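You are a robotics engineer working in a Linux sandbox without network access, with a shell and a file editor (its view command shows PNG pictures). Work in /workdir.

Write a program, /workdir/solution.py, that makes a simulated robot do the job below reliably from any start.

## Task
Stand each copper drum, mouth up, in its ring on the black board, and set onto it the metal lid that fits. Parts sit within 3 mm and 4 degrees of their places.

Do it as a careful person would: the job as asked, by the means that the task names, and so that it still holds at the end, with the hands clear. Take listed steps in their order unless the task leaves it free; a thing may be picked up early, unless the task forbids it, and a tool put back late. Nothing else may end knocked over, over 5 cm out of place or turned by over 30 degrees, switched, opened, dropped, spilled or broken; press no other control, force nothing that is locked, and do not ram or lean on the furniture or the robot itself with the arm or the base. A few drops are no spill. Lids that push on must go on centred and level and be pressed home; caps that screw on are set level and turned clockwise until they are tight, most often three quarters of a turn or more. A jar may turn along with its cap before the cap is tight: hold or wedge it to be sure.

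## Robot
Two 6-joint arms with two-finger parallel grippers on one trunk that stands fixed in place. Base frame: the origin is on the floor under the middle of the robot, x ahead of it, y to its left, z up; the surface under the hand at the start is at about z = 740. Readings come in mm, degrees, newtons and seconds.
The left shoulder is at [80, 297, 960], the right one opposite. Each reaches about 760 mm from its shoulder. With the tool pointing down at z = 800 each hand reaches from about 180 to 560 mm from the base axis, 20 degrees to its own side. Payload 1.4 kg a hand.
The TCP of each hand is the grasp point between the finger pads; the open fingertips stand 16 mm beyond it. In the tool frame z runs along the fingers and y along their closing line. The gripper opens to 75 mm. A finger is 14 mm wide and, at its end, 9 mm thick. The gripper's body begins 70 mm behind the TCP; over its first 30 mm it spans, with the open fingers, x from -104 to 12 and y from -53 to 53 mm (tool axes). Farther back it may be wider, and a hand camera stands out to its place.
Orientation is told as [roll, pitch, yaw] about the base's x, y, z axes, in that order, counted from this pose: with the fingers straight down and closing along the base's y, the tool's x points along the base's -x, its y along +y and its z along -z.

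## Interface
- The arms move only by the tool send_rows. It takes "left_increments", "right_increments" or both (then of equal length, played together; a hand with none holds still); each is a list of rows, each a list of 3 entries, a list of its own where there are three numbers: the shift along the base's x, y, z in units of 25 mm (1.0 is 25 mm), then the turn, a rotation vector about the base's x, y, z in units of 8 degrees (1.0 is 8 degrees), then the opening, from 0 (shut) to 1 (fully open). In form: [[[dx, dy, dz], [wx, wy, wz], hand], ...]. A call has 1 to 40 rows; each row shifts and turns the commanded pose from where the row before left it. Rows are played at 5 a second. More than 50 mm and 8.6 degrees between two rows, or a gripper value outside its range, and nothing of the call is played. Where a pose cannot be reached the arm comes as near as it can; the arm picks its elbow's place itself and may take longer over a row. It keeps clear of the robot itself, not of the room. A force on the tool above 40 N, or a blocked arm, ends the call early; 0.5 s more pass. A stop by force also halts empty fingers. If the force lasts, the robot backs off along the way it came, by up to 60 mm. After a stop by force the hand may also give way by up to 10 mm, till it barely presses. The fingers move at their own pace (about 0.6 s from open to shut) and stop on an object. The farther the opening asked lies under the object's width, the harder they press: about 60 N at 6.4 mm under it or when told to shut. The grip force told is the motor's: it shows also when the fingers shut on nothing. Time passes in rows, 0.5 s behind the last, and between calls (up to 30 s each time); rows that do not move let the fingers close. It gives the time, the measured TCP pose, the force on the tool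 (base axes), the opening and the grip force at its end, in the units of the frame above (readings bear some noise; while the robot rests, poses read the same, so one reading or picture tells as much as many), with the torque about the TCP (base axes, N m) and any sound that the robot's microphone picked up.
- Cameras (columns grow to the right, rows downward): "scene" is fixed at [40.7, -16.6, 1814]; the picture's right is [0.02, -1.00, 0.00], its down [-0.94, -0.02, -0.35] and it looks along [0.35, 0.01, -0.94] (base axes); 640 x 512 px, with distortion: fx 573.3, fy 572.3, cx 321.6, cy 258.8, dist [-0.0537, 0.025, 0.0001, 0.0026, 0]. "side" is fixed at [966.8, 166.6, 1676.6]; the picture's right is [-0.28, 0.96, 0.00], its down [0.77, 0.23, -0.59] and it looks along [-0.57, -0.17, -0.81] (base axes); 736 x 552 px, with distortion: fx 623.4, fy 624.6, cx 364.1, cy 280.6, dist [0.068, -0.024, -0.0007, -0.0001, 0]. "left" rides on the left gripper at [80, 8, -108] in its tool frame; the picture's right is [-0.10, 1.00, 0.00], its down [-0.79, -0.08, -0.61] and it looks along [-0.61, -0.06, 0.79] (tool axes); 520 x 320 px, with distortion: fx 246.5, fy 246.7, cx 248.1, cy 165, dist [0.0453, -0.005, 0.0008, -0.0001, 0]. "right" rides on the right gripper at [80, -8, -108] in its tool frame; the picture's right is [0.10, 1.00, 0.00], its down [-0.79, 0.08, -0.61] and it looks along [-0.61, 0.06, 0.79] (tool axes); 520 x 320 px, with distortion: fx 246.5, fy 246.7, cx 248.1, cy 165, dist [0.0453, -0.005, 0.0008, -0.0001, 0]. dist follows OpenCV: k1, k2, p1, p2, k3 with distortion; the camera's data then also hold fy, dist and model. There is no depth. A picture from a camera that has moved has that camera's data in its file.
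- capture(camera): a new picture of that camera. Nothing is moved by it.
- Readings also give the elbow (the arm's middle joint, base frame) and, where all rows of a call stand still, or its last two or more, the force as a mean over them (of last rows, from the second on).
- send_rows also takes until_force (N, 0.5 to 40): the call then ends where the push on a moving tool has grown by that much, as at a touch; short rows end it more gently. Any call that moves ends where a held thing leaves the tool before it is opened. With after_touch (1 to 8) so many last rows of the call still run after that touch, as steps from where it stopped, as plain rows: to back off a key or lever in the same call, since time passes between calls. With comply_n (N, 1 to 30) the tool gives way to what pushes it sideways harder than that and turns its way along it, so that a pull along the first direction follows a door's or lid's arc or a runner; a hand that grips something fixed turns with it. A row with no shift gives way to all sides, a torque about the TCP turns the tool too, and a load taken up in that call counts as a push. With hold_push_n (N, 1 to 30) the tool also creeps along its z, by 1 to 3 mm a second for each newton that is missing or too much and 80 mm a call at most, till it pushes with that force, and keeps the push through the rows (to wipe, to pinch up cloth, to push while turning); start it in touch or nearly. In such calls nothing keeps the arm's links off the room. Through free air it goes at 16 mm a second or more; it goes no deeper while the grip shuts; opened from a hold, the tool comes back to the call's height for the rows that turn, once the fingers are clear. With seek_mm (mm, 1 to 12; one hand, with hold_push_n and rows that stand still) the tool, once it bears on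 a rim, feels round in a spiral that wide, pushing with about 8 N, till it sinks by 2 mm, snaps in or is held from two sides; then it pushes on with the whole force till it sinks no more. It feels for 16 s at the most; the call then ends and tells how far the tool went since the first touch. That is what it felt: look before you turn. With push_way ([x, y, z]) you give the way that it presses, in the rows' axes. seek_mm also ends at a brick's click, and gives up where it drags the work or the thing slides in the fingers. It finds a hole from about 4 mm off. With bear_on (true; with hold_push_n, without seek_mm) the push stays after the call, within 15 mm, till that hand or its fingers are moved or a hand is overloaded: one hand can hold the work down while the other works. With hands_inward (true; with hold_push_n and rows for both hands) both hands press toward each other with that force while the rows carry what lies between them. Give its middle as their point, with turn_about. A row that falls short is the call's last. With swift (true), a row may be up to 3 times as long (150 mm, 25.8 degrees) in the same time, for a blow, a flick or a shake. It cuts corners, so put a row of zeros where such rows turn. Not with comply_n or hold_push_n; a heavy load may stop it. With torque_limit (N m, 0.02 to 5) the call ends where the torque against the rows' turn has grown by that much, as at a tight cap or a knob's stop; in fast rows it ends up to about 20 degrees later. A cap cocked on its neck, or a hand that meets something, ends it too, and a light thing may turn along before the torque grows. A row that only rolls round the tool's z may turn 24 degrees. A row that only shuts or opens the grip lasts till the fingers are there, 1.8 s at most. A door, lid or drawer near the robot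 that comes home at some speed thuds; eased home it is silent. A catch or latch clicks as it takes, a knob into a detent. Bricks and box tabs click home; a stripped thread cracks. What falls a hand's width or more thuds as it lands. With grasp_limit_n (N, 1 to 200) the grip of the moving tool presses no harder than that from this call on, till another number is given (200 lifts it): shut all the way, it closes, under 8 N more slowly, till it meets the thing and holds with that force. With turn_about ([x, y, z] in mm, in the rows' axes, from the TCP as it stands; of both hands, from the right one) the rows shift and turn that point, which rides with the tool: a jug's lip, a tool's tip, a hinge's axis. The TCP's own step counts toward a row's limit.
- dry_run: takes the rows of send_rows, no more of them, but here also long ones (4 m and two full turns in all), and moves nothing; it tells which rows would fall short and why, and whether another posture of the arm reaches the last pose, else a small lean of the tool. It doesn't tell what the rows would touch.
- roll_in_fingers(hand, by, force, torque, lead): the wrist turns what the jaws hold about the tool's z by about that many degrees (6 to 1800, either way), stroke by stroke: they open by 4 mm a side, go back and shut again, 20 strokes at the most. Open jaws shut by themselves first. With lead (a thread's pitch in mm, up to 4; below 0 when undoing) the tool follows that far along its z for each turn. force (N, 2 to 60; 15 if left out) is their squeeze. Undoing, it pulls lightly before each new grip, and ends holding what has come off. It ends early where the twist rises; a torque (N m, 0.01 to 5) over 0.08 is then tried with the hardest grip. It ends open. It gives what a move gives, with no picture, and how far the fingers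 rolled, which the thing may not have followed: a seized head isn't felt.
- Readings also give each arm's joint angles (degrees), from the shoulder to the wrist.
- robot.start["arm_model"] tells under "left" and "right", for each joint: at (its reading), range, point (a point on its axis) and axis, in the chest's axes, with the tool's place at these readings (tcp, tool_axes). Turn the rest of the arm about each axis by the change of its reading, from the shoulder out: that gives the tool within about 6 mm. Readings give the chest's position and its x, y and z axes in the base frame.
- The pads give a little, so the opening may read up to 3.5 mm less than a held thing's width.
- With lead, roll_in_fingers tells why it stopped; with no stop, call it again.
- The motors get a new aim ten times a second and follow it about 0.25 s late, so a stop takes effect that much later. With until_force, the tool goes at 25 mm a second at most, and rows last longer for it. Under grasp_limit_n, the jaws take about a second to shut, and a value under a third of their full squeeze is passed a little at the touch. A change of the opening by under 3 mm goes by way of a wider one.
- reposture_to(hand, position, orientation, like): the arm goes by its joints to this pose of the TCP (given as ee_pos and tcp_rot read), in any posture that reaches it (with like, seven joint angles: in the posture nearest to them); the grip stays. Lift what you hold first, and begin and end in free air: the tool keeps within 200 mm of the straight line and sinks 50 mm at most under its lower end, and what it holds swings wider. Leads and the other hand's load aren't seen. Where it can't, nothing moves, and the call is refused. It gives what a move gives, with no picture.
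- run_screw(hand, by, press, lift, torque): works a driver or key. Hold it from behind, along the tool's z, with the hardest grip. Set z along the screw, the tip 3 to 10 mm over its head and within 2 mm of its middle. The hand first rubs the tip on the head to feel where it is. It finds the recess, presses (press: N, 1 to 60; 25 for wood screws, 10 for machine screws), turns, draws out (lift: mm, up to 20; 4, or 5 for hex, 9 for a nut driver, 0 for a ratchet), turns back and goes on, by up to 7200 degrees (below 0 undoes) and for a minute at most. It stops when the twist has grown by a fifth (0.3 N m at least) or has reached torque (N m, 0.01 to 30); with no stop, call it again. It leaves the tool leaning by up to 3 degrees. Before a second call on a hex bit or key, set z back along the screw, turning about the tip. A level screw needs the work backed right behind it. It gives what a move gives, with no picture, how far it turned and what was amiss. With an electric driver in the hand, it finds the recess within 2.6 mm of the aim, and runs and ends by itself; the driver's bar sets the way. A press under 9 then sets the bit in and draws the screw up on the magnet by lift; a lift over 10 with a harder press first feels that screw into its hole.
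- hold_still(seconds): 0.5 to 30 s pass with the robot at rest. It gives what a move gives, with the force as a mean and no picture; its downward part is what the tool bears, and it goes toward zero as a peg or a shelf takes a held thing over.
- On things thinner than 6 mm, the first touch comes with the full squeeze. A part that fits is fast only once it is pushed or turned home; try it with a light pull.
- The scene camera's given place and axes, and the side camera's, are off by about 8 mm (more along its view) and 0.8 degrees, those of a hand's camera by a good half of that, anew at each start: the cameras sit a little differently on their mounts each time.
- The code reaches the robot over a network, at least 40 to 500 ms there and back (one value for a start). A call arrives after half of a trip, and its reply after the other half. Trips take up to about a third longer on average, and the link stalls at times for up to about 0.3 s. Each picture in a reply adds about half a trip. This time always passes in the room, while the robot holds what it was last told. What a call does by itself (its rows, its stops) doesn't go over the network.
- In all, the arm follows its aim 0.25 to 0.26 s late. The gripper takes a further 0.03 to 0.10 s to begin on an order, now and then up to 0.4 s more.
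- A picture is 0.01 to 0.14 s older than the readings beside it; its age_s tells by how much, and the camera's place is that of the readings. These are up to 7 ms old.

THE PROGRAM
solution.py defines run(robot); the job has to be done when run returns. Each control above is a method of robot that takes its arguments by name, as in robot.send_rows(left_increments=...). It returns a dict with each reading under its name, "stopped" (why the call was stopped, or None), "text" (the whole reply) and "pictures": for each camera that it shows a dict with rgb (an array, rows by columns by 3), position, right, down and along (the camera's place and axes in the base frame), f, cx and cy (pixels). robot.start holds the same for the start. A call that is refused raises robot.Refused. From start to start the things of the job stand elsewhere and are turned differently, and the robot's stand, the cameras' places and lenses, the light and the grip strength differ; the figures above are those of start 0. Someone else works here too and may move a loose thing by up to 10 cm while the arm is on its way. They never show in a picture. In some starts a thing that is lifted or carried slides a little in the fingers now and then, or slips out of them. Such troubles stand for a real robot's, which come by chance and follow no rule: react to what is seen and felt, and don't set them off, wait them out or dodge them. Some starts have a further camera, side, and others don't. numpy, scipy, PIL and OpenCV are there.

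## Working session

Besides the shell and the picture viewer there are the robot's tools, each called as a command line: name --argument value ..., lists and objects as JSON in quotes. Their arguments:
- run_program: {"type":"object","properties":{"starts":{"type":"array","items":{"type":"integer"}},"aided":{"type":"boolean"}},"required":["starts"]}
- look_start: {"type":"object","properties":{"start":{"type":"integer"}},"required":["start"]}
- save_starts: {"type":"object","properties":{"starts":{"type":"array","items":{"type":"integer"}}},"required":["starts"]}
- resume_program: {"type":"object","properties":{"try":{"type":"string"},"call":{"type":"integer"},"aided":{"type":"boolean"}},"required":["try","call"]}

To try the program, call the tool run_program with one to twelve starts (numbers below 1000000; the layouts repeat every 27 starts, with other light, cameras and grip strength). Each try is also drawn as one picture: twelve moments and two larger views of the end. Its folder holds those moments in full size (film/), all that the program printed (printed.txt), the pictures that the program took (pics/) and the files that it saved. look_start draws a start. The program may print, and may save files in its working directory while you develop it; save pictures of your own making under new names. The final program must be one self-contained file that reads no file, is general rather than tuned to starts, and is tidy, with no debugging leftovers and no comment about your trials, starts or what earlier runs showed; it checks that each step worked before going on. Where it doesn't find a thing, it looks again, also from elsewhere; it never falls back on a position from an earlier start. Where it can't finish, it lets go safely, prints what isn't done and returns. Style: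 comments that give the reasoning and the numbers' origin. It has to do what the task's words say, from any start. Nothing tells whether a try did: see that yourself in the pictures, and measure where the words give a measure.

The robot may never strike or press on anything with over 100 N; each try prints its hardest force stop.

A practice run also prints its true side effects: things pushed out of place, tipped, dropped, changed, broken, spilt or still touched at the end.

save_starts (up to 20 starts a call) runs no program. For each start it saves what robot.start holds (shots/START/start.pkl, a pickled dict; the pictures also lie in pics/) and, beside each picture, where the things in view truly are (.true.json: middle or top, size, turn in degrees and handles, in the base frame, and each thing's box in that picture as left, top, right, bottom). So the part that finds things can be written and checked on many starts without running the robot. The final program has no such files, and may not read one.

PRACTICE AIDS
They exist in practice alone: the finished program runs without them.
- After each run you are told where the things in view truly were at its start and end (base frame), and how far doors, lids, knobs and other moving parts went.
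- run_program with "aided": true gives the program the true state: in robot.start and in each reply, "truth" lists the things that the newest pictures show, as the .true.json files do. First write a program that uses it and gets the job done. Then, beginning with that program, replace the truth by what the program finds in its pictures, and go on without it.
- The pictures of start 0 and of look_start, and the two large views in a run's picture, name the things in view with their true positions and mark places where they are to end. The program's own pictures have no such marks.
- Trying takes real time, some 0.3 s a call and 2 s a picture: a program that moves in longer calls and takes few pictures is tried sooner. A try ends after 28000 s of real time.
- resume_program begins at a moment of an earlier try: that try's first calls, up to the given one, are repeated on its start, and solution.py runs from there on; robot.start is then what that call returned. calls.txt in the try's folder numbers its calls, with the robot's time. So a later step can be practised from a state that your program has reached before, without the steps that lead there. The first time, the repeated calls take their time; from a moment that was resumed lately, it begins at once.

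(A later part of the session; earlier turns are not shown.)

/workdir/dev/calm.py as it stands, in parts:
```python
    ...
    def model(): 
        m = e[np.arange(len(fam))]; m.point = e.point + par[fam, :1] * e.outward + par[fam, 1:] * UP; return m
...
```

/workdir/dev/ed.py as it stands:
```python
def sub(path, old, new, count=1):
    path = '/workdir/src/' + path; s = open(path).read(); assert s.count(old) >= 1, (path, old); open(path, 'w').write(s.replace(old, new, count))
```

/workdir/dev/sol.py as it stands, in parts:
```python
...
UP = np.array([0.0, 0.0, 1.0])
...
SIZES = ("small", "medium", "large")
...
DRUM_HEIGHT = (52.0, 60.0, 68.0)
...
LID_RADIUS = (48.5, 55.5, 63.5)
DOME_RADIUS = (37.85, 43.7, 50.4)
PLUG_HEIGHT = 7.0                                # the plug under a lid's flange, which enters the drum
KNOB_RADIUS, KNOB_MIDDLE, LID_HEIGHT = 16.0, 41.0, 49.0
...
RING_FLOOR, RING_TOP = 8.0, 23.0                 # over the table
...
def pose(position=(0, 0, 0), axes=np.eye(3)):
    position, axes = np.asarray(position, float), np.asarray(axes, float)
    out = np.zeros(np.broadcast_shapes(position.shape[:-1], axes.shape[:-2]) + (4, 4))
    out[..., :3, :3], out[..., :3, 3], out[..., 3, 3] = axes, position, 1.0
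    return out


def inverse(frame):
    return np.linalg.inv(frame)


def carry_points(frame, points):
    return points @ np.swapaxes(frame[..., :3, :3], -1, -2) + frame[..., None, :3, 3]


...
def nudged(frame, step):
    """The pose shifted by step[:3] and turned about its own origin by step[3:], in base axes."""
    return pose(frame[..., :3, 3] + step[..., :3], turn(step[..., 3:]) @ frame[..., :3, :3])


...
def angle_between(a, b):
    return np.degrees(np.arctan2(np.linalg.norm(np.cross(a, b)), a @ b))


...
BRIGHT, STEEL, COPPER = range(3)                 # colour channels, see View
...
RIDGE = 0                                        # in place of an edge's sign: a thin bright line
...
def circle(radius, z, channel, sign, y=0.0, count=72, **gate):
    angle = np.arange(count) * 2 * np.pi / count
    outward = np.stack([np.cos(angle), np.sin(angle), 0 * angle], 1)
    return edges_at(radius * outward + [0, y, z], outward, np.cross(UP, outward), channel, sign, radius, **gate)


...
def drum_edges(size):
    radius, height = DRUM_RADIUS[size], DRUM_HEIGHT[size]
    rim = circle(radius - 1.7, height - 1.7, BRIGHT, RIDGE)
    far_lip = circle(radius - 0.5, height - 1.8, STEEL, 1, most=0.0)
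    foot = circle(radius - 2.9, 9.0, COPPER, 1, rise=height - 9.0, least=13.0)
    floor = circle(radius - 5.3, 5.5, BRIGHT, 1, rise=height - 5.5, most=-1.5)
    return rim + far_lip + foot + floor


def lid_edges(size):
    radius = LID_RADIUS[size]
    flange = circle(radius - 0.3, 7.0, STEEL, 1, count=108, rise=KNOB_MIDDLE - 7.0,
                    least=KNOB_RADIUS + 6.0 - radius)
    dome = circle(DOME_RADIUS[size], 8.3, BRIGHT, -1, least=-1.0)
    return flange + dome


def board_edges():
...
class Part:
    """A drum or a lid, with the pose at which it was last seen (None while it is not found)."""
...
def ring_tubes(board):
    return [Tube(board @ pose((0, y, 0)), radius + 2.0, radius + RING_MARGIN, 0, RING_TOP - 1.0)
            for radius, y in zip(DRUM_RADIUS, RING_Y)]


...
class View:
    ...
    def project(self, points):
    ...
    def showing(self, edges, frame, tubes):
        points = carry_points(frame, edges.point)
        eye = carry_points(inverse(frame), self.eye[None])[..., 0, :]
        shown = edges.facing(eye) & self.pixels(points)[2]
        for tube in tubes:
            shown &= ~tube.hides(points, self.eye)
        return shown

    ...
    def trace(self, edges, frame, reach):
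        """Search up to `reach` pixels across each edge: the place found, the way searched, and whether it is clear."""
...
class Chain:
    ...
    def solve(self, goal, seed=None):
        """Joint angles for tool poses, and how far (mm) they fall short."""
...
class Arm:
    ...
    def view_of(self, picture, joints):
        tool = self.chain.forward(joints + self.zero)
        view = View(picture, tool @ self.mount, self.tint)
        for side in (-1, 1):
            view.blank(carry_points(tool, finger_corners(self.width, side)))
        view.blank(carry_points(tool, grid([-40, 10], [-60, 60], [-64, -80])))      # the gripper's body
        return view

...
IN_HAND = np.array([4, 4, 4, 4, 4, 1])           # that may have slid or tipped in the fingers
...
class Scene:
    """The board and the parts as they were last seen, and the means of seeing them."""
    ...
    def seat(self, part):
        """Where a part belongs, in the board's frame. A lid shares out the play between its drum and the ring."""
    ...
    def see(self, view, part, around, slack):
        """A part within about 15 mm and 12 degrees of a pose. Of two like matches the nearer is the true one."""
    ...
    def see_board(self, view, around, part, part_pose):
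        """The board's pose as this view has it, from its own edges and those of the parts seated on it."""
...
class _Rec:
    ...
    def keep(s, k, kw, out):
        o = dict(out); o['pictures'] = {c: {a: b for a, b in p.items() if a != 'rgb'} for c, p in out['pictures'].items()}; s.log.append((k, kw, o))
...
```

```bash
cd /workdir && cat > dev/bundle.py <<'E'
"""Bundle adjustment of the edge families over the see_board pictures."""
import sys, pickle; sys.path.insert(0, '/workdir/dev')
from sol import *
import ov
np.set_printoptions(suppress=True, linewidth=200, precision=2)
PARTS = {f'{SIZES[s]} {k}': Part(k, s) for s in range(3) for k in ('drum', 'lid')}
HOME = {n: RING_FLOOR + (0 if p.is_drum else DRUM_HEIGHT[p.size] - PLUG_HEIGHT) for n, p in PARTS.items()}
MODELS = {'board': board_edges(), **{n: p.edges for n, p in PARTS.items()}}
def fam_keys(name, e, share):
    keys = []
    for r, p, c, s, o in zip(e.radius, e.point, e.channel, e.sign, e.outward):
        if name == 'board': keys.append(('ring', round(r) if not share else 0) if r < 1e3 else ('side', round(p[2]), *(int(round(x)) for x in o[:2])))
        else:
            P = PARTS[name]; keys.append((P.kind, int(c), int(s), 0 if share and not (P.kind == 'lid' and c == BRIGHT) else P.size))
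    return keys
def load(runs, per=22):
    out = []
    for ri, r in enumerate(runs):
        R = pickle.load(open(r + '/boards.pkl', 'rb')); sel = []
        for i, f in enumerate(R):
            off = (inverse(f['board'] @ f['seat']) @ f['part_pose']); tilt = angle_between(off[:3, 2], UP)
            f['home'] = off[2, 3] < (4.6 if 'lid' in f['part'] else 1.5) and tilt < 2 and (f['caller'] == 'inspect' or i + 1 < len(R) and R[i + 1]['caller'] == 'inspect' and R[i+1]['call'] < f['call'] + 5 or (off[2, 3] > 1 and i > 0 and 'lid' in f['part'] and i + 1 < len(R) and R[i + 1]['call'] > f['call'] + 8))
            f['off'] = off[:3, 3]; f['run'] = ri; f['runname'] = r
            if f['home'] or off[2, 3] > 28: sel.append(f)
        out += sel
    for f in out:
        v = ov.view_of(f); f['C'] = inverse(f['board']) @ f['placement']; f['view'] = v
        T = {}
        for n, (p, seated, ep) in f['parts'].items():
            if n == f['part']: T[n] = (inverse(f['board']) @ f['part_pose'], f['home'], (f['run'], n, ep) if f['caller'] == 'inspect' else (f['run'], n, 'c', f['call']))
            elif p is not None: T[n] = (inverse(f['scene_board']) @ p, seated, (f['run'], n, ep))
        f['T'] = T
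    return out
def bundle(F, share=True, girth=False, bias=None, fix=(), rounds=(4, 3, 2, 2, 2), par0=None, verbose=True, sd0=3.0):
    idx = {}; val = []; pri = []
    def var(k, v=0.0, sd=3.0):
        if k not in idx: idx[k] = len(val); val.append(v); pri.append((v, sd))
        return idx[k]
    FAM = {}
    for n, e in MODELS.items():
        ks = fam_keys(n, e, share)
        FAM[n] = np.array([[var((k, j), 0, 1e-3 if ((k[0], j) in fix or (k, j) in fix or k[0] == 'side' and j == 1 or j == 2 and (not girth or k[0] == 'side')) else sd0) for j in range(3)] for k in ks])
    for f in F:
        for n, (p, used, key) in f['T'].items():
            if used: var((key, 0), p[0, 3], 5); var((key, 1), p[1, 3], 5)
        if bias:
            for n, e in MODELS.items():
                for k in set(fam_keys(n, e, share)): 
                    b = bias(k, f)
                    if b: var(('bias', b[0]), 0, 0.5)
    val = np.array(val); pri = np.array(pri); N = len(val); C = [f['C'].copy() for f in F]
    for reach in rounds:
        H = np.diag(1 / pri[:, 1] ** 2); g = (val - pri[:, 0]) / pri[:, 1] ** 2; keep = []; stats = {}; tot = []
        for f, c in zip(F, C):
            v = f['view']; v.placement, v.eye = c, c[:3, 3]
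            poses = {n: pose((val[idx[key, 0]], val[idx[key, 1]], HOME[n])) if used else p for n, (p, used, key) in f['T'].items()}
            J, Jp, R, W = [], [], [], []
            for n in ['board'] + [n for n, t in f['T'].items() if t[1]]:
                fr = np.eye(4) if n == 'board' else poses[n]; e = MODELS[n]; fam = FAM[n]
                tubes = ring_tubes(np.eye(4)) + [t for m, p in poses.items() if m != n for t in PARTS[m].tubes(p)]
                m = e[np.arange(len(fam))]; m.point = e.point + val[fam[:, :1]] * e.outward + val[fam[:, 1:2]] * UP
                sh = v.showing(m, fr, tubes) & (m.channel != COPPER)
                if sh.sum() < 3: continue
                s = m[sh]; fam = fam[sh]; pts = carry_points(fr, s.point)
                found, normal, clear = v.trace(s, fr, reach + 0.5)
                scale = v.focal[0] / ((pts - v.eye) @ c[:3, 2])
                res = lambda P: ((v.project(P) - found) * normal).sum(-1)
                r00 = res(pts); r0 = r00 + val[fam[:, 2]] * scale; j = np.zeros((len(r0), N)); rows = np.arange(len(r0))
                j[rows, fam[:, 0]] = (res(pts + .01 * s.outward) - r00) / .01; j[rows, fam[:, 1]] = (res(pts + .01 * UP) - r00) / .01; j[rows, fam[:, 2]] = scale
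                ks = [k for k, ok in zip(fam_keys(n, e, share), sh) if ok]
                if bias:
                    for i, k in enumerate(ks):
                        b = bias(k, f)
                        if b: j[i, idx['bias', b[0]]] = b[1]; r0[i] += b[1] * val[idx['bias', b[0]]]
                if n != 'board':
                    for a in range(2): j[:, idx[f['T'][n][2], a]] = (res(pts + .01 * np.eye(3)[a]) - r00) / .01
                # camera step: the world moves by nudged about the board's origin
                jp = np.stack([(res(carry_points(nudged(np.eye(4), .01 * d), pts)) - r00) / .01 for d in np.eye(6)], 1)
                w = clear / (1 + (r0 / (0.3 * reach)) ** 2); J.append(j); Jp.append(jp); R.append(r0); W.append(w)
                for k, r, cl in zip(ks, r0, clear): stats.setdefault(k, []).append((cl, cl * min(r * r, 1.5)))
            J, Jp, R, W = map(np.concatenate, (J, Jp, R, W)); tot.append((W * R * R).sum() / W.sum())
            A = (Jp.T * W) @ Jp + np.diag(1 / np.array([20, 20, 20, 1.5, 1.5, 1.5]) ** 2); B = (Jp.T * W) @ J; b = (Jp.T * W) @ R
            H += (J.T * W) @ J - B.T @ np.linalg.solve(A, B); g += (J.T * W) @ R - B.T @ np.linalg.solve(A, b); keep.append((A, B, b))
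        d = -np.linalg.solve(H, g); val += d
        C = [inverse(nudged(np.eye(4), -np.linalg.solve(A, b + B @ d))) @ c for c, (A, B, b) in zip(C, keep)]
    sd = np.sqrt(np.diag(np.linalg.inv(H)))
    print('rms', np.sqrt(np.mean(tot)), len(F), 'views')
    if verbose:
        for k in sorted(stats, key=str):
            t = np.array(stats[k], float); i = [idx[k, j] for j in range(3)]
            print(f'  {str(k):28s} dr,dz,girth', val[i], '±', sd[i], f'n {len(t)} clear {t[:, 0].mean():.2f} rms {np.sqrt(t[:, 1].sum() / (t[:, 0].sum() + 1e-9)):.2f}')
        for k in idx:
            if k[0] == 'bias': print('  ', k, round(val[idx[k]], 2), round(sd[idx[k]], 2))
    return idx, val, C
if __name__ == '__main__':
    import glob
    F = load(sorted(glob.glob('/workdir/runs/01[01]_*')))
    bundle(F, fix=[('ring', 1)])
    bundle(F, girth=True, fix=[('ring', 1)])
E
export OMP_NUM_THREADS=1; time python3 dev/bundle.py
```

```text
rms 0.2357862420389633 150 views
  ('drum', 0, 0, 0)            dr,dz,girth [-0.36  0.1   0.  ] ± [0.02 0.06 0.  ] n 8524 clear 0.89 rms 0.50
  ('drum', 0, 1, 0)            dr,dz,girth [-0.46  0.99 -0.  ] ± [0.06 0.11 0.  ] n 3633 clear 1.00 rms 0.21
  ('drum', 1, 1, 0)            dr,dz,girth [-0.53  0.53  0.  ] ± [0.03 0.07 0.  ] n 4447 clear 0.97 rms 0.45
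  ('lid', 0, -1, 0)            dr,dz,girth [-0.18  1.51  0.  ] ± [0.05 0.2  0.  ] n 507 clear 0.99 rms 0.22
  ('lid', 0, -1, 1)            dr,dz,girth [-0.12  1.81 -0.  ] ± [0.04 0.14 0.  ] n 962 clear 1.00 rms 0.20
  ('lid', 0, -1, 2)            dr,dz,girth [-0.12  1.64 -0.  ] ± [0.04 0.13 0.  ] n 1055 clear 1.00 rms 0.20
  ('lid', 1, 1, 0)             dr,dz,girth [-0.03  1.82  0.  ] ± [0.03 0.09 0.  ] n 6966 clear 0.97 rms 0.26
  ('ring', 0)                  dr,dz,girth [-0.01  0.    0.  ] ± [0.01 0.   0.  ] n 8661 clear 0.99 rms 0.22
  ('side', 0, -1, 0)           dr,dz,girth [-0. -0.  0.] ± [0.03 0.   0.  ] n 1899 clear 1.00 rms 0.13
  ('side', 0, 0, -1)           dr,dz,girth [-0.04  0.    0.  ] ± [0.08 0.   0.  ] n 251 clear 1.00 rms 0.14
  ('side', 0, 0, 1)            dr,dz,girth [-0.03  0.    0.  ] ± [0.09 0.   0.  ] n 226 clear 1.00 rms 0.13
  ('side', 6, -1, 0)           dr,dz,girth [-0.03 -0.   -0.  ] ± [0.03 0.   0.  ] n 1019 clear 1.00 rms 0.15
  ('side', 6, 0, -1)           dr,dz,girth [0.02 0.   0.  ] ± [0.06 0.   0.  ] n 426 clear 0.97 rms 0.20
  ('side', 6, 0, 1)            dr,dz,girth [-0.19 -0.    0.  ] ± [0.06 0.   0.  ] n 546 clear 1.00 rms 0.16
  ('side', 6, 1, 0)            dr,dz,girth [-0.19 -0.   -0.  ] ± [0.05 0.   0.  ] n 1668 clear 0.99 rms 0.21
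rms 0.21307755164094533 150 views
  ('drum', 0, 0, 0)            dr,dz,girth [-1.22  0.12  0.84] ± [0.07 0.06 0.07] n 8513 clear 0.83 rms 0.36
  ('drum', 0, 1, 0)            dr,dz,girth [-1.42  0.8   1.1 ] ± [0.2  0.17 0.26] n 3624 clear 1.00 rms 0.22
  ('drum', 1, 1, 0)            dr,dz,girth [-1.4   0.24  1.02] ± [0.11 0.1  0.14] n 4434 clear 0.94 rms 0.39
  ('lid', 0, -1, 0)            dr,dz,girth [-1.18  1.51  1.06] ± [0.99 0.22 1.05] n 512 clear 0.98 rms 0.18
  ('lid', 0, -1, 1)            dr,dz,girth [-0.1   1.61 -0.04] ± [0.37 0.17 0.41] n 965 clear 1.00 rms 0.20
  ('lid', 0, -1, 2)            dr,dz,girth [ 0.09  1.41 -0.25] ± [0.35 0.15 0.39] n 1055 clear 1.00 rms 0.20
  ('lid', 1, 1, 0)             dr,dz,girth [-0.42  1.7   0.42] ± [0.15 0.1  0.15] n 6975 clear 0.97 rms 0.25
  ('ring', 0)                  dr,dz,girth [-0.29 -0.    0.32] ± [0.09 0.   0.09] n 8651 clear 0.99 rms 0.21
  ('side', 0, -1, 0)           dr,dz,girth [-0.1  0.  -0. ] ± [0.03 0.   0.  ] n 2004 clear 1.00 rms 0.13
  ('side', 0, 0, -1)           dr,dz,girth [-0.04  0.   -0.  ] ± [0.08 0.   0.  ] n 251 clear 1.00 rms 0.13
  ('side', 0, 0, 1)            dr,dz,girth [-0.01  0.   -0.  ] ± [0.09 0.   0.  ] n 227 clear 1.00 rms 0.13
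  ('side', 6, -1, 0)           dr,dz,girth [-0.12 -0.   -0.  ] ± [0.04 0.   0.  ] n 910 clear 1.00 rms 0.14
  ('side', 6, 0, -1)           dr,dz,girth [-0.03  0.    0.  ] ± [0.06 0.   0.  ] n 424 clear 0.97 rms 0.22
  ('side', 6, 0, 1)            dr,dz,girth [-0.17 -0.   -0.  ] ± [0.07 0.   0.  ] n 546 clear 1.00 rms 0.15
  ('side', 6, 1, 0)            dr,dz,girth [0.02 0.   0.  ] ± [0.06 0.   0.  ] n 1681 clear 0.99 rms 0.21
real	1m30.499s
user	1m26.875s
sys	0m1.750s
```

```bash
cd /workdir && export OMP_NUM_THREADS=1; cat > /tmp/b1.py <<'E'
import sys; sys.path.insert(0,'/workdir/dev')
from bundle import *
import glob
F = load(sorted(glob.glob('/workdir/runs/01[01]_*')))
if sys.argv[1]=='a':
    bundle(F, share=False, fix=[('ring', 1)])
else:
    def bias(k, f):
        cam = f['runname'][-6:] + ('L' if 'left' in f['file'] else 'R')
        if k[0]=='side': return (cam,'board'), -1
        if k[0]=='ring': return (cam,'board'), 1
        if k[0]=='lid' and k[1]==1: return (cam,'flange'), 1
        if k[0]=='lid': return (cam,'dome'), -1
    bundle(F, bias=bias, fix=[('ring', 1)])
E
python3 /tmp/b1.py a > /tmp/a.txt & python3 /tmp/b1.py b > /tmp/b.txt; wait; cat /tmp/a.txt /tmp/b.txt
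```

```text
rms 0.23421769811999996 150 views
  ('drum', 0, 0, 0)            dr,dz,girth [-0.37 -0.01  0.  ] ± [0.03 0.07 0.  ] n 4013 clear 0.85 rms 0.50
  ('drum', 0, 0, 1)            dr,dz,girth [-0.41  0.21  0.  ] ± [0.03 0.08 0.  ] n 3630 clear 0.93 rms 0.47
  ('drum', 0, 0, 2)            dr,dz,girth [-0.8  1.7  0. ] ± [0.19 0.4  0.  ] n 891 clear 0.92 rms 0.57
  ('drum', 0, 1, 0)            dr,dz,girth [-0.42  0.89 -0.  ] ± [0.09 0.14 0.  ] n 1512 clear 1.00 rms 0.20
  ('drum', 0, 1, 1)            dr,dz,girth [-0.41  0.9  -0.  ] ± [0.08 0.15 0.  ] n 1655 clear 1.00 rms 0.18
  ('drum', 0, 1, 2)            dr,dz,girth [-1.06  3.16  0.  ] ± [0.23 0.64 0.  ] n 471 clear 1.00 rms 0.27
  ('drum', 1, 1, 0)            dr,dz,girth [-0.58  0.38  0.  ] ± [0.05 0.09 0.  ] n 1955 clear 0.99 rms 0.44
  ('drum', 1, 1, 1)            dr,dz,girth [-0.57  0.68 -0.  ] ± [0.05 0.09 0.  ] n 1961 clear 0.97 rms 0.40
  ('drum', 1, 1, 2)            dr,dz,girth [-0.7   1.83 -0.  ] ± [0.2 0.4 0. ] n 540 clear 0.94 rms 0.57
  ('lid', 0, -1, 0)            dr,dz,girth [-0.19  1.37  0.  ] ± [0.16 0.62 0.  ] n 507 clear 0.99 rms 0.22
  ('lid', 0, -1, 1)            dr,dz,girth [-0.11  1.76 -0.  ] ± [0.04 0.16 0.  ] n 964 clear 1.00 rms 0.20
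  ('lid', 0, -1, 2)            dr,dz,girth [-0.09  1.7  -0.  ] ± [0.05 0.15 0.  ] n 1053 clear 1.00 rms 0.20
  ('lid', 1, 1, 0)             dr,dz,girth [-0.05  1.64 -0.  ] ± [0.19 0.61 0.  ] n 1327 clear 0.99 rms 0.24
  ('lid', 1, 1, 1)             dr,dz,girth [-0.02  1.78  0.  ] ± [0.04 0.12 0.  ] n 2553 clear 1.00 rms 0.25
  ('lid', 1, 1, 2)             dr,dz,girth [-0.    1.88  0.  ] ± [0.05 0.13 0.  ] n 3086 clear 0.94 rms 0.28
  ('ring', 56)                 dr,dz,girth [ 0.02 -0.    0.  ] ± [0.02 0.   0.  ] n 2763 clear 1.00 rms 0.19
  ('ring', 63)                 dr,dz,girth [-0.02  0.    0.  ] ± [0.02 0.   0.  ] n 3366 clear 0.99 rms 0.22
  ('ring', 71)                 dr,dz,girth [-0. -0.  0.] ± [0.02 0.   0.  ] n 2527 clear 0.98 rms 0.27
  ('side', 0, -1, 0)           dr,dz,girth [ 0.  0. -0.] ± [0.03 0.   0.  ] n 1901 clear 1.00 rms 0.13
  ('side', 0, 0, -1)           dr,dz,girth [0.09 0.   0.  ] ± [0.09 0.   0.  ] n 252 clear 1.00 rms 0.13
  ('side', 0, 0, 1)            dr,dz,girth [-0.06  0.    0.  ] ± [0.09 0.   0.  ] n 226 clear 1.00 rms 0.14
  ('side', 6, -1, 0)           dr,dz,girth [-0.02 -0.   -0.  ] ± [0.03 0.   0.  ] n 1019 clear 1.00 rms 0.15
  ('side', 6, 0, -1)           dr,dz,girth [ 0.11  0.   -0.  ] ± [0.07 0.   0.  ] n 427 clear 0.97 rms 0.18
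  ('side', 6, 0, 1)            dr,dz,girth [-0.3 -0.  -0. ] ± [0.07 0.   0.  ] n 545 clear 1.00 rms 0.15
  ('side', 6, 1, 0)            dr,dz,girth [-0.21 -0.   -0.  ] ± [0.05 0.   0.  ] n 1671 clear 0.99 rms 0.20
rms 0.22886958119706463 150 views
  ('drum', 0, 0, 0)            dr,dz,girth [-0.36  0.1   0.  ] ± [0.02 0.06 0.  ] n 8527 clear 0.89 rms 0.50
  ('drum', 0, 1, 0)            dr,dz,girth [-0.46  0.99 -0.  ] ± [0.06 0.11 0.  ] n 3633 clear 1.00 rms 0.21
  ('drum', 1, 1, 0)            dr,dz,girth [-0.53  0.53  0.  ] ± [0.03 0.07 0.  ] n 4446 clear 0.97 rms 0.45
  ('lid', 0, -1, 0)            dr,dz,girth [-0.06  1.61  0.  ] ± [0.1 0.2 0. ] n 505 clear 0.99 rms 0.16
  ('lid', 0, -1, 1)            dr,dz,girth [-0.03  1.74 -0.  ] ± [0.09 0.14 0.  ] n 962 clear 1.00 rms 0.14
  ('lid', 0, -1, 2)            dr,dz,girth [-0.    1.68 -0.  ] ± [0.09 0.13 0.  ] n 1054 clear 1.00 rms 0.15
  ('lid', 1, 1, 0)             dr,dz,girth [-0.02  1.81  0.  ] ± [0.08 0.09 0.  ] n 6965 clear 0.97 rms 0.25
  ('ring', 0)                  dr,dz,girth [-0.06  0.    0.  ] ± [0.04 0.   0.  ] n 8654 clear 0.99 rms 0.21
  ('side', 0, -1, 0)           dr,dz,girth [ 0.03 -0.    0.  ] ± [0.03 0.   0.  ] n 1899 clear 1.00 rms 0.12
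  ('side', 0, 0, -1)           dr,dz,girth [0.08 0.   0.  ] ± [0.09 0.   0.  ] n 251 clear 1.00 rms 0.14
  ('side', 0, 0, 1)            dr,dz,girth [-0. -0.  0.] ± [0.1 0.  0. ] n 226 clear 1.00 rms 0.13
  ('side', 6, -1, 0)           dr,dz,girth [ 0.01 -0.    0.  ] ± [0.04 0.   0.  ] n 1020 clear 1.00 rms 0.14
  ('side', 6, 0, -1)           dr,dz,girth [0.08 0.   0.  ] ± [0.08 0.   0.  ] n 426 clear 0.97 rms 0.20
  ('side', 6, 0, 1)            dr,dz,girth [-0.14 -0.    0.  ] ± [0.08 0.   0.  ] n 550 clear 1.00 rms 0.15
  ('side', 6, 1, 0)            dr,dz,girth [-0.08 -0.   -0.  ] ± [0.09 0.   0.  ] n 1678 clear 0.99 rms 0.20
   ('bias', ('start1L', 'board')) 0.02 0.06
   ('bias', ('start1L', 'dome')) 0.0 0.5
   ('bias', ('start1L', 'flange')) 0.0 0.5
   ('bias', ('start1R', 'board')) 0.01 0.06
   ('bias', ('start1R', 'dome')) 0.06 0.16
   ('bias', ('start1R', 'flange')) -0.08 0.13
   ('bias', ('start5L', 'board')) 0.03 0.08
   ('bias', ('start5L', 'dome')) 0.0 0.5
   ('bias', ('start5L', 'flange')) 0.0 0.5
   ('bias', ('start5R', 'board')) -0.01 0.06
   ('bias', ('start5R', 'dome')) -0.04 0.17
   ('bias', ('start5R', 'flange')) -0.1 0.13
   ('bias', ('start2L', 'board')) -0.0 0.06
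   ('bias', ('start2L', 'dome')) 0.0 0.5
   ('bias', ('start2L', 'flange')) 0.0 0.5
   ('bias', ('start2R', 'board')) 0.14 0.06
   ('bias', ('start2R', 'dome')) 0.32 0.16
   ('bias', ('start2R', 'flange')) -0.01 0.13
   ('bias', ('start3L', 'board')) 0.16 0.06
   ('bias', ('start3L', 'dome')) 0.0 0.5
   ('bias', ('start3L', 'flange')) 0.0 0.5
   ('bias', ('start3R', 'board')) -0.03 0.06
   ('bias', ('start3R', 'dome')) -0.06 0.17
   ('bias', ('start3R', 'flange')) -0.09 0.13
   ('bias', ('start4L', 'board')) 0.05 0.08
   ('bias', ('start4L', 'dome')) 0.0 0.5
   ('bias', ('start4L', 'flange')) 0.0 0.5
   ('bias', ('start4R', 'board')) 0.04 0.06
   ('bias', ('start4R', 'dome')) 0.1 0.16
   ('bias', ('start4R', 'flange')) -0.07 0.13
   ('bias', ('start6R', 'board')) 0.17 0.06
   ('bias', ('start6R', 'dome')) 0.42 0.16
   ('bias', ('start6R', 'flange')) 0.1 0.13
   ('bias', ('start7L', 'board')) 0.09 0.08
   ('bias', ('start7L', 'dome')) 0.0 0.5
   ('bias', ('start7L', 'flange')) 0.0 0.5
   ('bias', ('start7R', 'board')) 0.06 0.06
   ('bias', ('start7R', 'dome')) 0.25 0.16
   ('bias', ('start7R', 'flange')) 0.04 0.12
   ('bias', ('start8R', 'board')) 0.12 0.06
   ('bias', ('start8R', 'dome')) 0.32 0.15
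   ('bias', ('start8R', 'flange')) 0.03 0.12
   ('bias', ('start8L', 'board')) -0.0 0.08
   ('bias', ('start8L', 'dome')) 0.0 0.5
   ('bias', ('start8L', 'flange')) 0.0 0.5
```

```bash
cd /workdir && export OMP_NUM_THREADS=1 && python3 dev/ov.py runs/011_start6 129:large 56:small && cp /tmp/m.png /tmp/m1.png && grep -n "OFFSET" runs/011_start6/printed.txt | sed -n 8,22p
```

```text
137:[107 p 37]   OFFSET [ 1.1 -0.7 23.2] 0.3 height 24.0
141:[109 p 38]   OFFSET [ 1.2 -0.6  0.7] 0.2 height -3.36
145:[111 p 39]   OFFSET [ 1.7 -0.9  2.4] 0.3 height 3.0
150:[114 p 40]   OFFSET [ 1.  -0.7  3.4] 0.3 height 3.0
154:[116 p 41]   OFFSET [ 1.7 -0.8  1.1] 0.3 height -4.44
158:[118 p 42]   OFFSET [ 1.8 -0.5  1.3] 0.6 height 3.0
163:[121 p 43]   OFFSET [ 2.4 -0.4  3.6] 0.4 height 3.0
167:[123 p 44]   OFFSET [1.4 0.2 3. ] 0.3 height 3.0
171:[125 p 45]   OFFSET [1.8 0.2 0.9] 0.4 height -5.88
202:[147 p 52]   OFFSET [ 4.7 -2.3 33.6] 0.9 height 11.0
209:[152 p 53]   OFFSET [-0.8  0.5  9.5] 0.4 height 11.0
213:[154 p 54]   OFFSET [-0.1  0.3  2. ] 0.1 height -3.36
217:[156 p 55]   OFFSET [-0.5  0.5  1.8] 0.1 height -3.72
247:[178 p 62]   OFFSET [ 0.3  1.3 33. ] 0.5 height 11.0
254:[183 p 63]   OFFSET [ 1.2  0.4 10.8] 0.3 height 11.0
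```

View /tmp/m1.png

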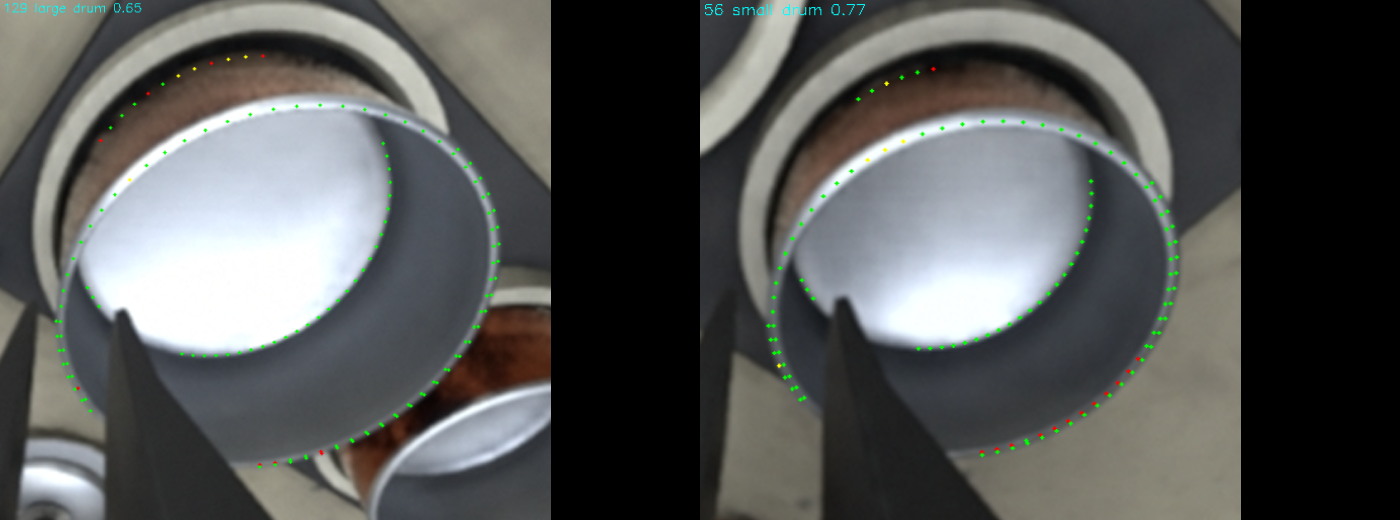

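```bash
cd /workdir && export OMP_NUM_THREADS=1 && PYTHONPATH=dev python3 - <<'E'
from ed import sub
sub('b_vision.py','''    rim = circle(radius - 1.7, height - 1.7, BRIGHT, RIDGE)
    far_lip = circle(radius - 0.5, height - 1.8, STEEL, 1, most=0.0)''','''    rim = circle(radius - 2.05, height - 1.6, BRIGHT, RIDGE)
    far_lip = circle(radius - 1.05, height - 1.25, STEEL, 1, most=0.0)''')
sub('b_vision.py','floor = circle(radius - 5.3, 5.5, BRIGHT, 1, rise=height - 5.5, most=-1.5)','floor = circle(radius - 5.75, 6.5, BRIGHT, 1, rise=height - 6.5, most=-1.5)')
sub('b_vision.py','''    flange = circle(radius - 0.3, 7.0, STEEL, 1, count=108, rise=KNOB_MIDDLE - 7.0,
                    least=KNOB_RADIUS + 6.0 - radius)
    dome = circle(DOME_RADIUS[size], 8.3, BRIGHT, -1, least=-1.0)''','''    flange = circle(radius - 0.3, 8.8, STEEL, 1, count=108, rise=KNOB_MIDDLE - 8.8,
                    least=KNOB_RADIUS + 6.0 - radius)
    dome = circle(DOME_RADIUS[size], 10.0, BRIGHT, -1, least=-1.0)''')
sub('a_geometry.py','DOME_RADIUS = (37.85, 43.7, 50.4)','DOME_RADIUS = (37.7, 43.6, 50.3)')
E
./build.sh off; cat > dev/evalm.py <<'E'
"""Re-measure the logged placement pictures with the current model."""
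import sys, pickle, glob; sys.path.insert(0, '/workdir/dev')
import sol; from sol import *
import ov
sol.note = lambda *a: None
np.set_printoptions(suppress=True, linewidth=200, precision=1, floatmode='fixed', sign=' ')
class R: start = {'pictures': {}}
def measure(runs, which=None, show=True):
    res = []
    for r in runs:
        recs = pickle.load(open(r + '/boards.pkl', 'rb')); mine = {}
        for i, f in enumerate(recs):
            old = inverse(f['board'] @ f['seat']) @ f['part_pose']
            if which and not which(f, old) and f['caller'] != 'inspect': continue
            sc = Scene(R, []); sc.board = f['scene_board']
            for p in sc.parts:
                p.pose, p.seated, _ = f['parts'][p.name]
                if p.seated and p.name in mine: p.pose = mine[p.name]
                if p.name == f['part']: part = p
            v = ov.view_of(f); m = sc.see(v, part, f['part_pose'], IN_HAND)
            b = sc.see_board(v, f['board'], part, m.pose); seat = sc.seat(part)
            off = inverse(b @ seat) @ m.pose; tilt = angle_between(off[:3, 2], UP)
            if f['caller'] == 'inspect': mine[part.name] = sc.board @ seat @ pose((*off[:2, 3], 0))
            res.append((r, f['call'], f['part'], f['caller'], off[:3, 3], tilt, m.score))
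            if show: print(r[-10:], f['call'], f'{f["part"]:12s} {f["caller"][:4]} old', old[:3, 3], f'{angle_between(old[:3, 2], UP):.1f}', 'new', off[:3, 3], f'{tilt:.1f} score {m.score:.2f}')
    return res
if __name__ == '__main__':
    measure(sys.argv[1:], lambda f, o: o[2, 3] < 9 and f['part'] == 'large lid' or o[2, 3] < 2.2)
E
python3 dev/evalm.py runs/010_* runs/011_start[23] > /tmp/a.txt & python3 dev/evalm.py runs/011_start[4678] > /tmp/b.txt; wait; cat /tmp/a.txt /tmp/b.txt | grep lid | cut -c5-
```

```text
start1 165 large lid    seat old [-0.5 -0.8  4.2] 0.2 new [-0.6  0.7  0.2] 0.5 score 0.83
start1 167 large lid    seat old [-0.7 -0.8  4.0] 0.2 new [-0.7  0.6  0.1] 0.5 score 0.83
start1 169 large lid    seat old [-0.8 -0.9  4.1] 0.4 new [-0.8  0.7  0.1] 0.9 score 0.84
start1 171 large lid    seat old [-1.0 -0.9  4.0] 0.3 new [-1.0  0.6  0.0] 0.6 score 0.85
start1 173 large lid    seat old [-1.1 -1.0  4.0] 0.2 new [-1.1  0.6  0.0] 0.7 score 0.84
start1 175 large lid    seat old [-1.1 -1.0  4.1] 0.3 new [-1.1  0.6  0.1] 0.7 score 0.85
start1 177 large lid    seat old [-1.1 -1.0  4.0] 0.4 new [-1.2  0.6  0.0] 0.9 score 0.85
start1 179 large lid    seat old [-1.1 -1.0  4.0] 0.4 new [-1.2  0.6  0.0] 0.9 score 0.85
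start1 181 large lid    seat old [-1.2 -1.1  3.9] 0.3 new [-1.3  0.6 -0.0] 0.7 score 0.85
start1 183 large lid    seat old [-1.2 -1.1  4.0] 0.3 new [-1.2  0.6 -0.0] 0.8 score 0.85
start1 185 large lid    seat old [-1.2 -1.0  3.8] 0.3 new [-1.2  0.5 -0.0] 0.9 score 0.85
start1 187 large lid    seat old [-1.2 -1.1  3.9] 0.2 new [-1.2  0.5 -0.0] 0.7 score 0.85
start1 189 large lid    seat old [-1.2 -1.1  3.9] 0.2 new [-1.3  0.5 -0.0] 0.6 score 0.85
start1 203 large lid    insp old [-1.7  0.2  0.4] 1.8 new [-1.4  0.6 -0.3] 0.1 score 0.87
start1 231 medium lid   seat old [ 0.7  0.6  1.0] 0.3 new [ 0.9  0.6  0.5] 0.3 score 0.89
start1 235 medium lid   insp old [ 0.6  0.6  0.6] 0.1 new [ 0.9  0.6 -0.0] 0.2 score 0.92
start1 270 small lid    seat old [-0.5  0.6  0.4] 0.4 new [-0.2  0.1 -0.2] 0.1 score 0.90
start1 274 small lid    insp old [-0.6  0.4  0.2] 0.3 new [-0.2 -0.1 -0.4] 0.2 score 0.91
start5 199 large lid    seat old [-0.5  0.2  1.7] 0.1 new [-0.4  0.4  0.0] 0.3 score 0.82
start5 203 large lid    insp old [-0.5  0.3  1.7] 0.1 new [-0.6  0.5 -0.3] 0.3 score 0.77
start5 240 medium lid   seat old [-0.5 -0.0  1.0] 0.3 new [-0.4  0.2  0.3] 0.7 score 0.88
start5 244 medium lid   insp old [-0.5 -0.2  0.8] 0.1 new [-0.5  0.0 -0.0] 0.2 score 0.92
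start5 278 small lid    seat old [-1.0 -0.3  0.5] 0.1 new [-0.6 -0.7 -0.1] 0.4 score 0.91
start5 282 small lid    insp old [-1.0 -0.4  0.3] 0.2 new [-0.5 -0.8 -0.3] 0.2 score 0.91
start2 260 large lid    seat old [ 3.7  0.2  7.1] 1.7 new [ 3.7  0.4  5.4] 2.1 score 0.83
start2 277 large lid    seat old [ 0.1  0.4  2.5] 0.4 new [ 0.1  0.6  0.8] 0.8 score 0.82
start2 279 large lid    seat old [-0.1  0.3  2.5] 0.2 new [-0.1  0.5  0.7] 0.5 score 0.84
start2 281 large lid    seat old [-0.3  0.2  2.3] 0.2 new [-0.3  0.4  0.6] 0.4 score 0.84
start2 283 large lid    seat old [-0.5 -0.1  2.3] 0.1 new [-0.5  0.1  0.6] 0.2 score 0.84
start2 285 large lid    seat old [-0.7 -0.2  2.2] 0.2 new [-0.7  0.1  0.5] 0.2 score 0.84
start2 287 large lid    seat old [-0.7 -0.2  2.0] 0.1 new [-0.7  0.0  0.3] 0.3 score 0.84
start2 289 large lid    seat old [-0.8 -0.2  2.1] 0.2 new [-0.9  0.0  0.3] 0.2 score 0.84
start2 291 large lid    seat old [-1.0 -0.2  2.0] 0.3 new [-1.0  0.0  0.2] 0.0 score 0.84
start2 295 large lid    insp old [-0.9 -0.3  2.4] 0.7 new [-1.0 -0.0  0.1] 0.4 score 0.92
start2 342 medium lid   seat old [-1.5 -0.2  1.2] 0.3 new [-1.3 -0.2  0.5] 0.2 score 0.92
start2 347 medium lid   seat old [-0.2 -0.3  1.4] 0.1 new [ 0.0 -0.3  0.7] 0.2 score 0.92
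start2 351 medium lid   insp old [-0.2 -0.4  1.2] 0.5 new [-0.0 -0.4  0.4] 0.4 score 0.93
start2 384 small lid    seat old [ 0.6  0.8  0.4] 0.5 new [ 0.7  0.3 -0.1] 0.4 score 0.92
start2 388 small lid    insp old [ 0.4  0.7  0.6] 0.3 new [ 0.6  0.3 -0.1] 0.1 score 0.92
start3 188 large lid    seat old [ 0.1  0.9  7.7] 0.1 new [ 0.2  1.2  5.2] 0.3 score 0.90
start3 190 large lid    seat old [-0.1  0.0  2.9] 0.2 new [ 0.1  0.6 -0.3] 0.2 score 0.92
start3 192 large lid    seat old [-0.2 -0.1  2.9] 0.2 new [ 0.1  0.6 -0.3] 0.2 score 0.88
start3 194 large lid    seat old [-0.2  0.1  2.4] 0.2 new [ 0.1  0.5 -0.3] 0.3 score 0.89
start3 196 large lid    seat old [-0.2 -0.0  2.4] 0.3 new [ 0.1  0.5 -0.3] 0.2 score 0.90
start3 198 large lid    seat old [-0.2  0.0  2.1] 0.4 new [ 0.0  0.4 -0.3] 0.2 score 0.88
start3 200 large lid    seat old [-0.3 -0.2  2.6] 0.5 new [ 0.1  0.6 -0.3] 0.3 score 0.90
start3 202 large lid    seat old [-0.3 -0.0  2.5] 0.4 new [ 0.1  0.5 -0.3] 0.2 score 0.91
start3 204 large lid    seat old [-0.1  0.2  2.1] 0.4 new [ 0.1  0.5 -0.2] 0.2 score 0.89
start3 206 large lid    seat old [-0.2  0.1  2.2] 0.5 new [ 0.1  0.5 -0.4] 0.2 score 0.89
start3 208 large lid    seat old [-0.1  0.2  2.1] 0.4 new [ 0.1  0.4  0.0] 0.1 score 0.86
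start3 210 large lid    seat old [-0.2  0.0  2.4] 0.5 new [ 0.1  0.6 -0.3] 0.2 score 0.91
start3 212 large lid    seat old [-0.2  0.2  2.0] 0.5 new [ 0.1  0.5 -0.2] 0.1 score 0.89
start3 247 large lid    seat old [ 0.2  1.0  8.9] 0.2 new [ 0.4  1.1  6.7] 0.5 score 0.86
start3 249 large lid    seat old [-0.8  0.8  2.0] 0.2 new [-0.6  0.8  0.0] 0.4 score 0.91
start3 251 large lid    seat old [-0.9  0.8  1.9] 0.2 new [-0.7  0.8  0.1] 0.3 score 0.90
start3 255 large lid    insp old [-0.8  0.6  2.0] 0.2 new [-0.6  0.8 -0.4] 0.1 score 0.92
start3 288 medium lid   seat old [ 0.9  0.8  1.2] 0.4 new [ 1.1  0.8  0.1] 0.3 score 0.92
start3 292 medium lid   insp old [ 0.8  0.7  1.1] 0.0 new [ 1.1  0.8 -0.0] 0.3 score 0.92
start3 329 small lid    seat old [ 0.3 -0.2  0.8] 0.4 new [ 0.8 -0.3 -0.1] 0.1 score 0.81
start3 333 small lid    insp old [ 0.4 -0.4  0.6] 0.7 new [ 0.9 -0.4 -0.3] 0.5 score 0.87
start4 203 large lid    seat old [ 3.2 -1.4  6.7] 3.0 new [ 3.8 -0.9  4.8] 3.2 score 0.89
start4 210 large lid    seat old [ 3.4 -0.8  7.2] 2.3 new [ 4.0 -0.5  5.1] 2.7 score 0.90
start4 216 large lid    seat old [ 3.3 -0.8  6.8] 2.7 new [ 3.8 -0.4  4.7] 2.9 score 0.89
start4 225 large lid    seat old [ 0.6 -0.4  2.6] 0.3 new [ 1.0  0.2 -0.0] 0.2 score 0.91
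start4 227 large lid    seat old [ 0.6 -0.3  2.3] 0.1 new [ 1.0  0.2 -0.1] 0.2 score 0.92
start4 229 large lid    seat old [ 0.6 -0.3  2.3] 0.1 new [ 1.1  0.2 -0.1] 0.3 score 0.89
start4 231 large lid    seat old [ 0.6 -0.3  2.5] 0.2 new [ 1.0  0.2 -0.0] 0.3 score 0.90
start4 233 large lid    seat old [ 0.6 -0.2  2.2] 0.0 new [ 1.0  0.2 -0.1] 0.1 score 0.92
start4 246 large lid    insp old [ 0.7 -0.1  2.4] 0.1 new [ 1.1  0.3 -0.4] 0.1 score 0.93
start4 272 medium lid   seat old [-0.6 -0.4  1.2] 0.5 new [-0.5 -0.1  0.6] 0.6 score 0.88
start4 276 medium lid   insp old [-0.6 -0.5  0.7] 0.2 new [-0.6 -0.1 -0.0] 0.2 score 0.93
start4 304 small lid    seat old [ 0.1  0.4  0.6] 0.5 new [ 0.4 -0.1  0.0] 0.3 score 0.91
start4 308 small lid    insp old [ 0.1  0.3  0.5] 0.2 new [ 0.4 -0.2 -0.2] 0.2 score 0.92
start6 154 large lid    seat old [-0.1  0.3  2.0] 0.1 new [-0.0  1.3  0.6] 0.4 score 0.90
start6 156 large lid    seat old [-0.5  0.5  1.8] 0.1 new [-0.2  1.4  0.3] 0.1 score 0.90
start6 160 large lid    insp old [-0.6  0.5  2.3] 0.9 new [-0.5  1.4  0.7] 0.8 score 0.92
start6 194 medium lid   seat old [-1.4 -0.7  1.6] 0.1 new [-1.1 -0.8  0.5] 0.4 score 0.92
start6 198 medium lid   seat old [ 0.0  0.2  1.6] 0.1 new [ 0.3  0.1  0.5] 0.4 score 0.91
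start6 202 medium lid   insp old [-0.2  0.1  1.8] 0.4 new [ 0.1  0.0  0.4] 0.6 score 0.92
start6 226 small lid    seat old [-1.0  0.1  1.2] 0.2 new [-0.5  0.6  0.4] 0.5 score 0.91
start6 230 small lid    insp old [-0.9 -0.1  1.1] 0.6 new [-0.5  0.4  0.4] 0.5 score 0.91
start7 204 large lid    seat old [-0.6  0.5  1.9] 0.5 new [-0.5  0.7 -0.1] 0.1 score 0.84
start7 208 large lid    insp old [-0.2  0.4  2.9] 0.6 new [-0.3  0.8  0.0] 0.3 score 0.82
start7 214 large lid    insp old [ 0.0  0.6  3.0] 0.9 new [-0.2  0.9  0.1] 0.4 score 0.80
start7 231 large lid    seat old [ 1.4 -1.0  6.1] 2.6 new [ 1.7 -0.7  4.1] 3.1 score 0.87
start7 241 large lid    seat old [ 3.2  0.3  8.0] 0.9 new [ 3.2  0.5  5.9] 1.4 score 0.86
start7 245 large lid    seat old [-0.4 -0.7  2.1] 0.1 new [-0.1 -0.3  0.1] 0.4 score 0.83
start7 247 large lid    seat old [-0.5 -0.6  2.0] 0.4 new [-0.2 -0.2  0.0] 0.1 score 0.83
start7 249 large lid    seat old [-0.5 -0.5  2.0] 0.5 new [-0.3 -0.1  0.0] 0.2 score 0.83
start7 251 large lid    seat old [-0.5 -0.5  2.0] 0.2 new [-0.2 -0.1  0.0] 0.2 score 0.83
start7 253 large lid    seat old [-0.5 -0.5  2.0] 0.1 new [-0.2 -0.1 -0.0] 0.2 score 0.85
start7 255 large lid    seat old [-0.6 -0.5  2.0] 0.6 new [-0.3 -0.0 -0.0] 0.3 score 0.84
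start7 259 large lid    insp old [ 0.1 -0.4  3.3] 0.5 new [-0.0  0.1  0.1] 0.1 score 0.82
start7 265 large lid    insp old [ 0.4 -0.1  2.3] 1.4 new [ 0.1 -0.0  0.2] 0.9 score 0.81
start7 291 medium lid   seat old [-0.5  0.3  1.0] 0.8 new [-0.5  0.5  0.5] 0.7 score 0.91
start7 295 medium lid   insp old [-0.4  0.2  0.9] 0.4 new [-0.4  0.4  0.3] 0.3 score 0.92
start7 320 small lid    seat old [-0.7 -0.0  0.9] 0.4 new [-0.5 -0.7  0.4] 0.3 score 0.91
start7 324 small lid    insp old [-0.8 -0.1  0.6] 0.1 new [-0.6 -0.7  0.2] 0.0 score 0.91
start8 177 large lid    seat old [ 3.9 -0.4  7.4] 1.6 new [ 3.5  0.1  4.9] 2.4 score 0.85
start8 182 large lid    seat old [-3.0  0.8  4.0] 0.3 new [-3.5  1.4  1.0] 0.5 score 0.86
start8 185 large lid    seat old [-2.6  0.6  3.6] 1.0 new [-3.2  1.3  0.6] 0.4 score 0.85
start8 188 large lid    seat old [-2.4  0.1  4.3] 0.7 new [-3.0  0.8  1.2] 0.3 score 0.86
start8 191 large lid    seat old [-2.5  0.1  4.4] 0.4 new [-3.0  0.8  1.4] 0.2 score 0.85
start8 194 large lid    seat old [-2.4  0.1  4.3] 0.3 new [-3.0  0.8  1.3] 0.5 score 0.86
start8 197 large lid    seat old [-2.3  0.3  3.9] 0.9 new [-2.9  0.9  0.8] 0.3 score 0.86
start8 200 large lid    seat old [-2.4  0.2  4.7] 0.1 new [-2.9  0.9  1.6] 0.5 score 0.86
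start8 203 large lid    seat old [-2.4  0.2  4.5] 0.1 new [-2.9  0.8  1.5] 0.6 score 0.86
start8 206 large lid    seat old [-2.3  0.1  4.5] 0.3 new [-2.8  0.8  1.5] 0.5 score 0.86
start8 208 large lid    seat old [-3.0 -0.1  3.8] 1.0 new [-3.6  0.5  0.8] 0.5 score 0.86
start8 211 large lid    seat old [-2.6 -0.3  4.5] 0.2 new [-3.1  0.3  1.4] 0.5 score 0.86
start8 214 large lid    seat old [-2.5 -0.3  3.9] 0.7 new [-3.0  0.4  1.0] 0.0 score 0.86
start8 216 large lid    seat old [-2.8 -0.1  3.1] 1.2 new [-3.4  0.5  0.3] 0.6 score 0.89
start8 230 large lid    insp old [-3.1  0.5  0.3] 1.9 new [-3.3  1.0 -2.2] 2.2 score 0.89
start8 253 large lid    seat old [ 2.2  0.4  7.8] 1.0 new [ 2.2  0.7  5.9] 1.2 score 0.86
start8 260 large lid    seat old [ 2.7  0.6  8.1] 0.5 new [ 2.6  0.9  6.1] 0.7 score 0.86
start8 265 large lid    seat old [ 2.7 -0.4  8.0] 0.8 new [ 2.7 -0.1  6.1] 1.0 score 0.87
start8 270 large lid    seat old [ 0.6 -0.2  7.1] 1.9 new [ 0.6  0.1  5.1] 2.2 score 0.86
start8 272 large lid    seat old [ 0.9  0.0  7.7] 0.8 new [ 0.9  0.3  5.7] 1.1 score 0.85
start8 274 large lid    seat old [ 1.1  0.2  6.4] 2.5 new [ 1.1  0.5  4.4] 2.9 score 0.85
start8 276 large lid    seat old [ 1.1  0.1  6.6] 1.8 new [ 1.1  0.4  4.6] 2.2 score 0.85
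start8 278 large lid    seat old [ 1.2  0.1  6.4] 2.2 new [ 1.1  0.4  4.4] 2.6 score 0.86
start8 280 large lid    seat old [ 1.2  0.1  6.1] 2.6 new [ 1.2  0.5  4.0] 3.1 score 0.86
start8 282 large lid    seat old [ 1.4  0.1  6.2] 2.7 new [ 1.3  0.5  4.1] 3.2 score 0.87
start8 284 large lid    seat old [ 1.6 -0.0  6.5] 2.4 new [ 1.4  0.5  4.0] 3.0 score 0.86
start8 297 large lid    insp old [ 1.4  0.2  6.0] 2.5 new [ 1.0  0.7  4.0] 3.0 score 0.83
start8 321 large lid    seat old [ 2.5  0.4  7.6] 0.4 new [ 2.3  0.7  5.9] 0.7 score 0.87
start8 326 large lid    seat old [ 2.6  0.4  7.6] 0.8 new [ 2.4  0.7  5.9] 1.0 score 0.87
start8 336 large lid    seat old [-0.7 -0.9  1.7] 0.2 new [-0.8 -0.6 -0.0] 0.2 score 0.86
start8 340 large lid    insp old [-0.8 -0.8  2.0] 0.9 new [-1.1 -0.4  0.0] 0.5 score 0.81
start8 372 medium lid   seat old [-0.1  0.3  1.9] 0.2 new [ 0.4  0.4  0.5] 0.1 score 0.92
start8 376 medium lid   insp old [-0.1  0.2  1.8] 0.3 new [ 0.3  0.3  0.2] 0.5 score 0.93
start8 400 small lid    seat old [-0.5  0.6  0.6] 0.6 new [-0.4  1.1  0.2] 0.4 score 0.91
start8 404 small lid    insp old [-0.6  0.5  0.7] 0.4 new [-0.4  1.0  0.1] 0.2 score 0.93
```

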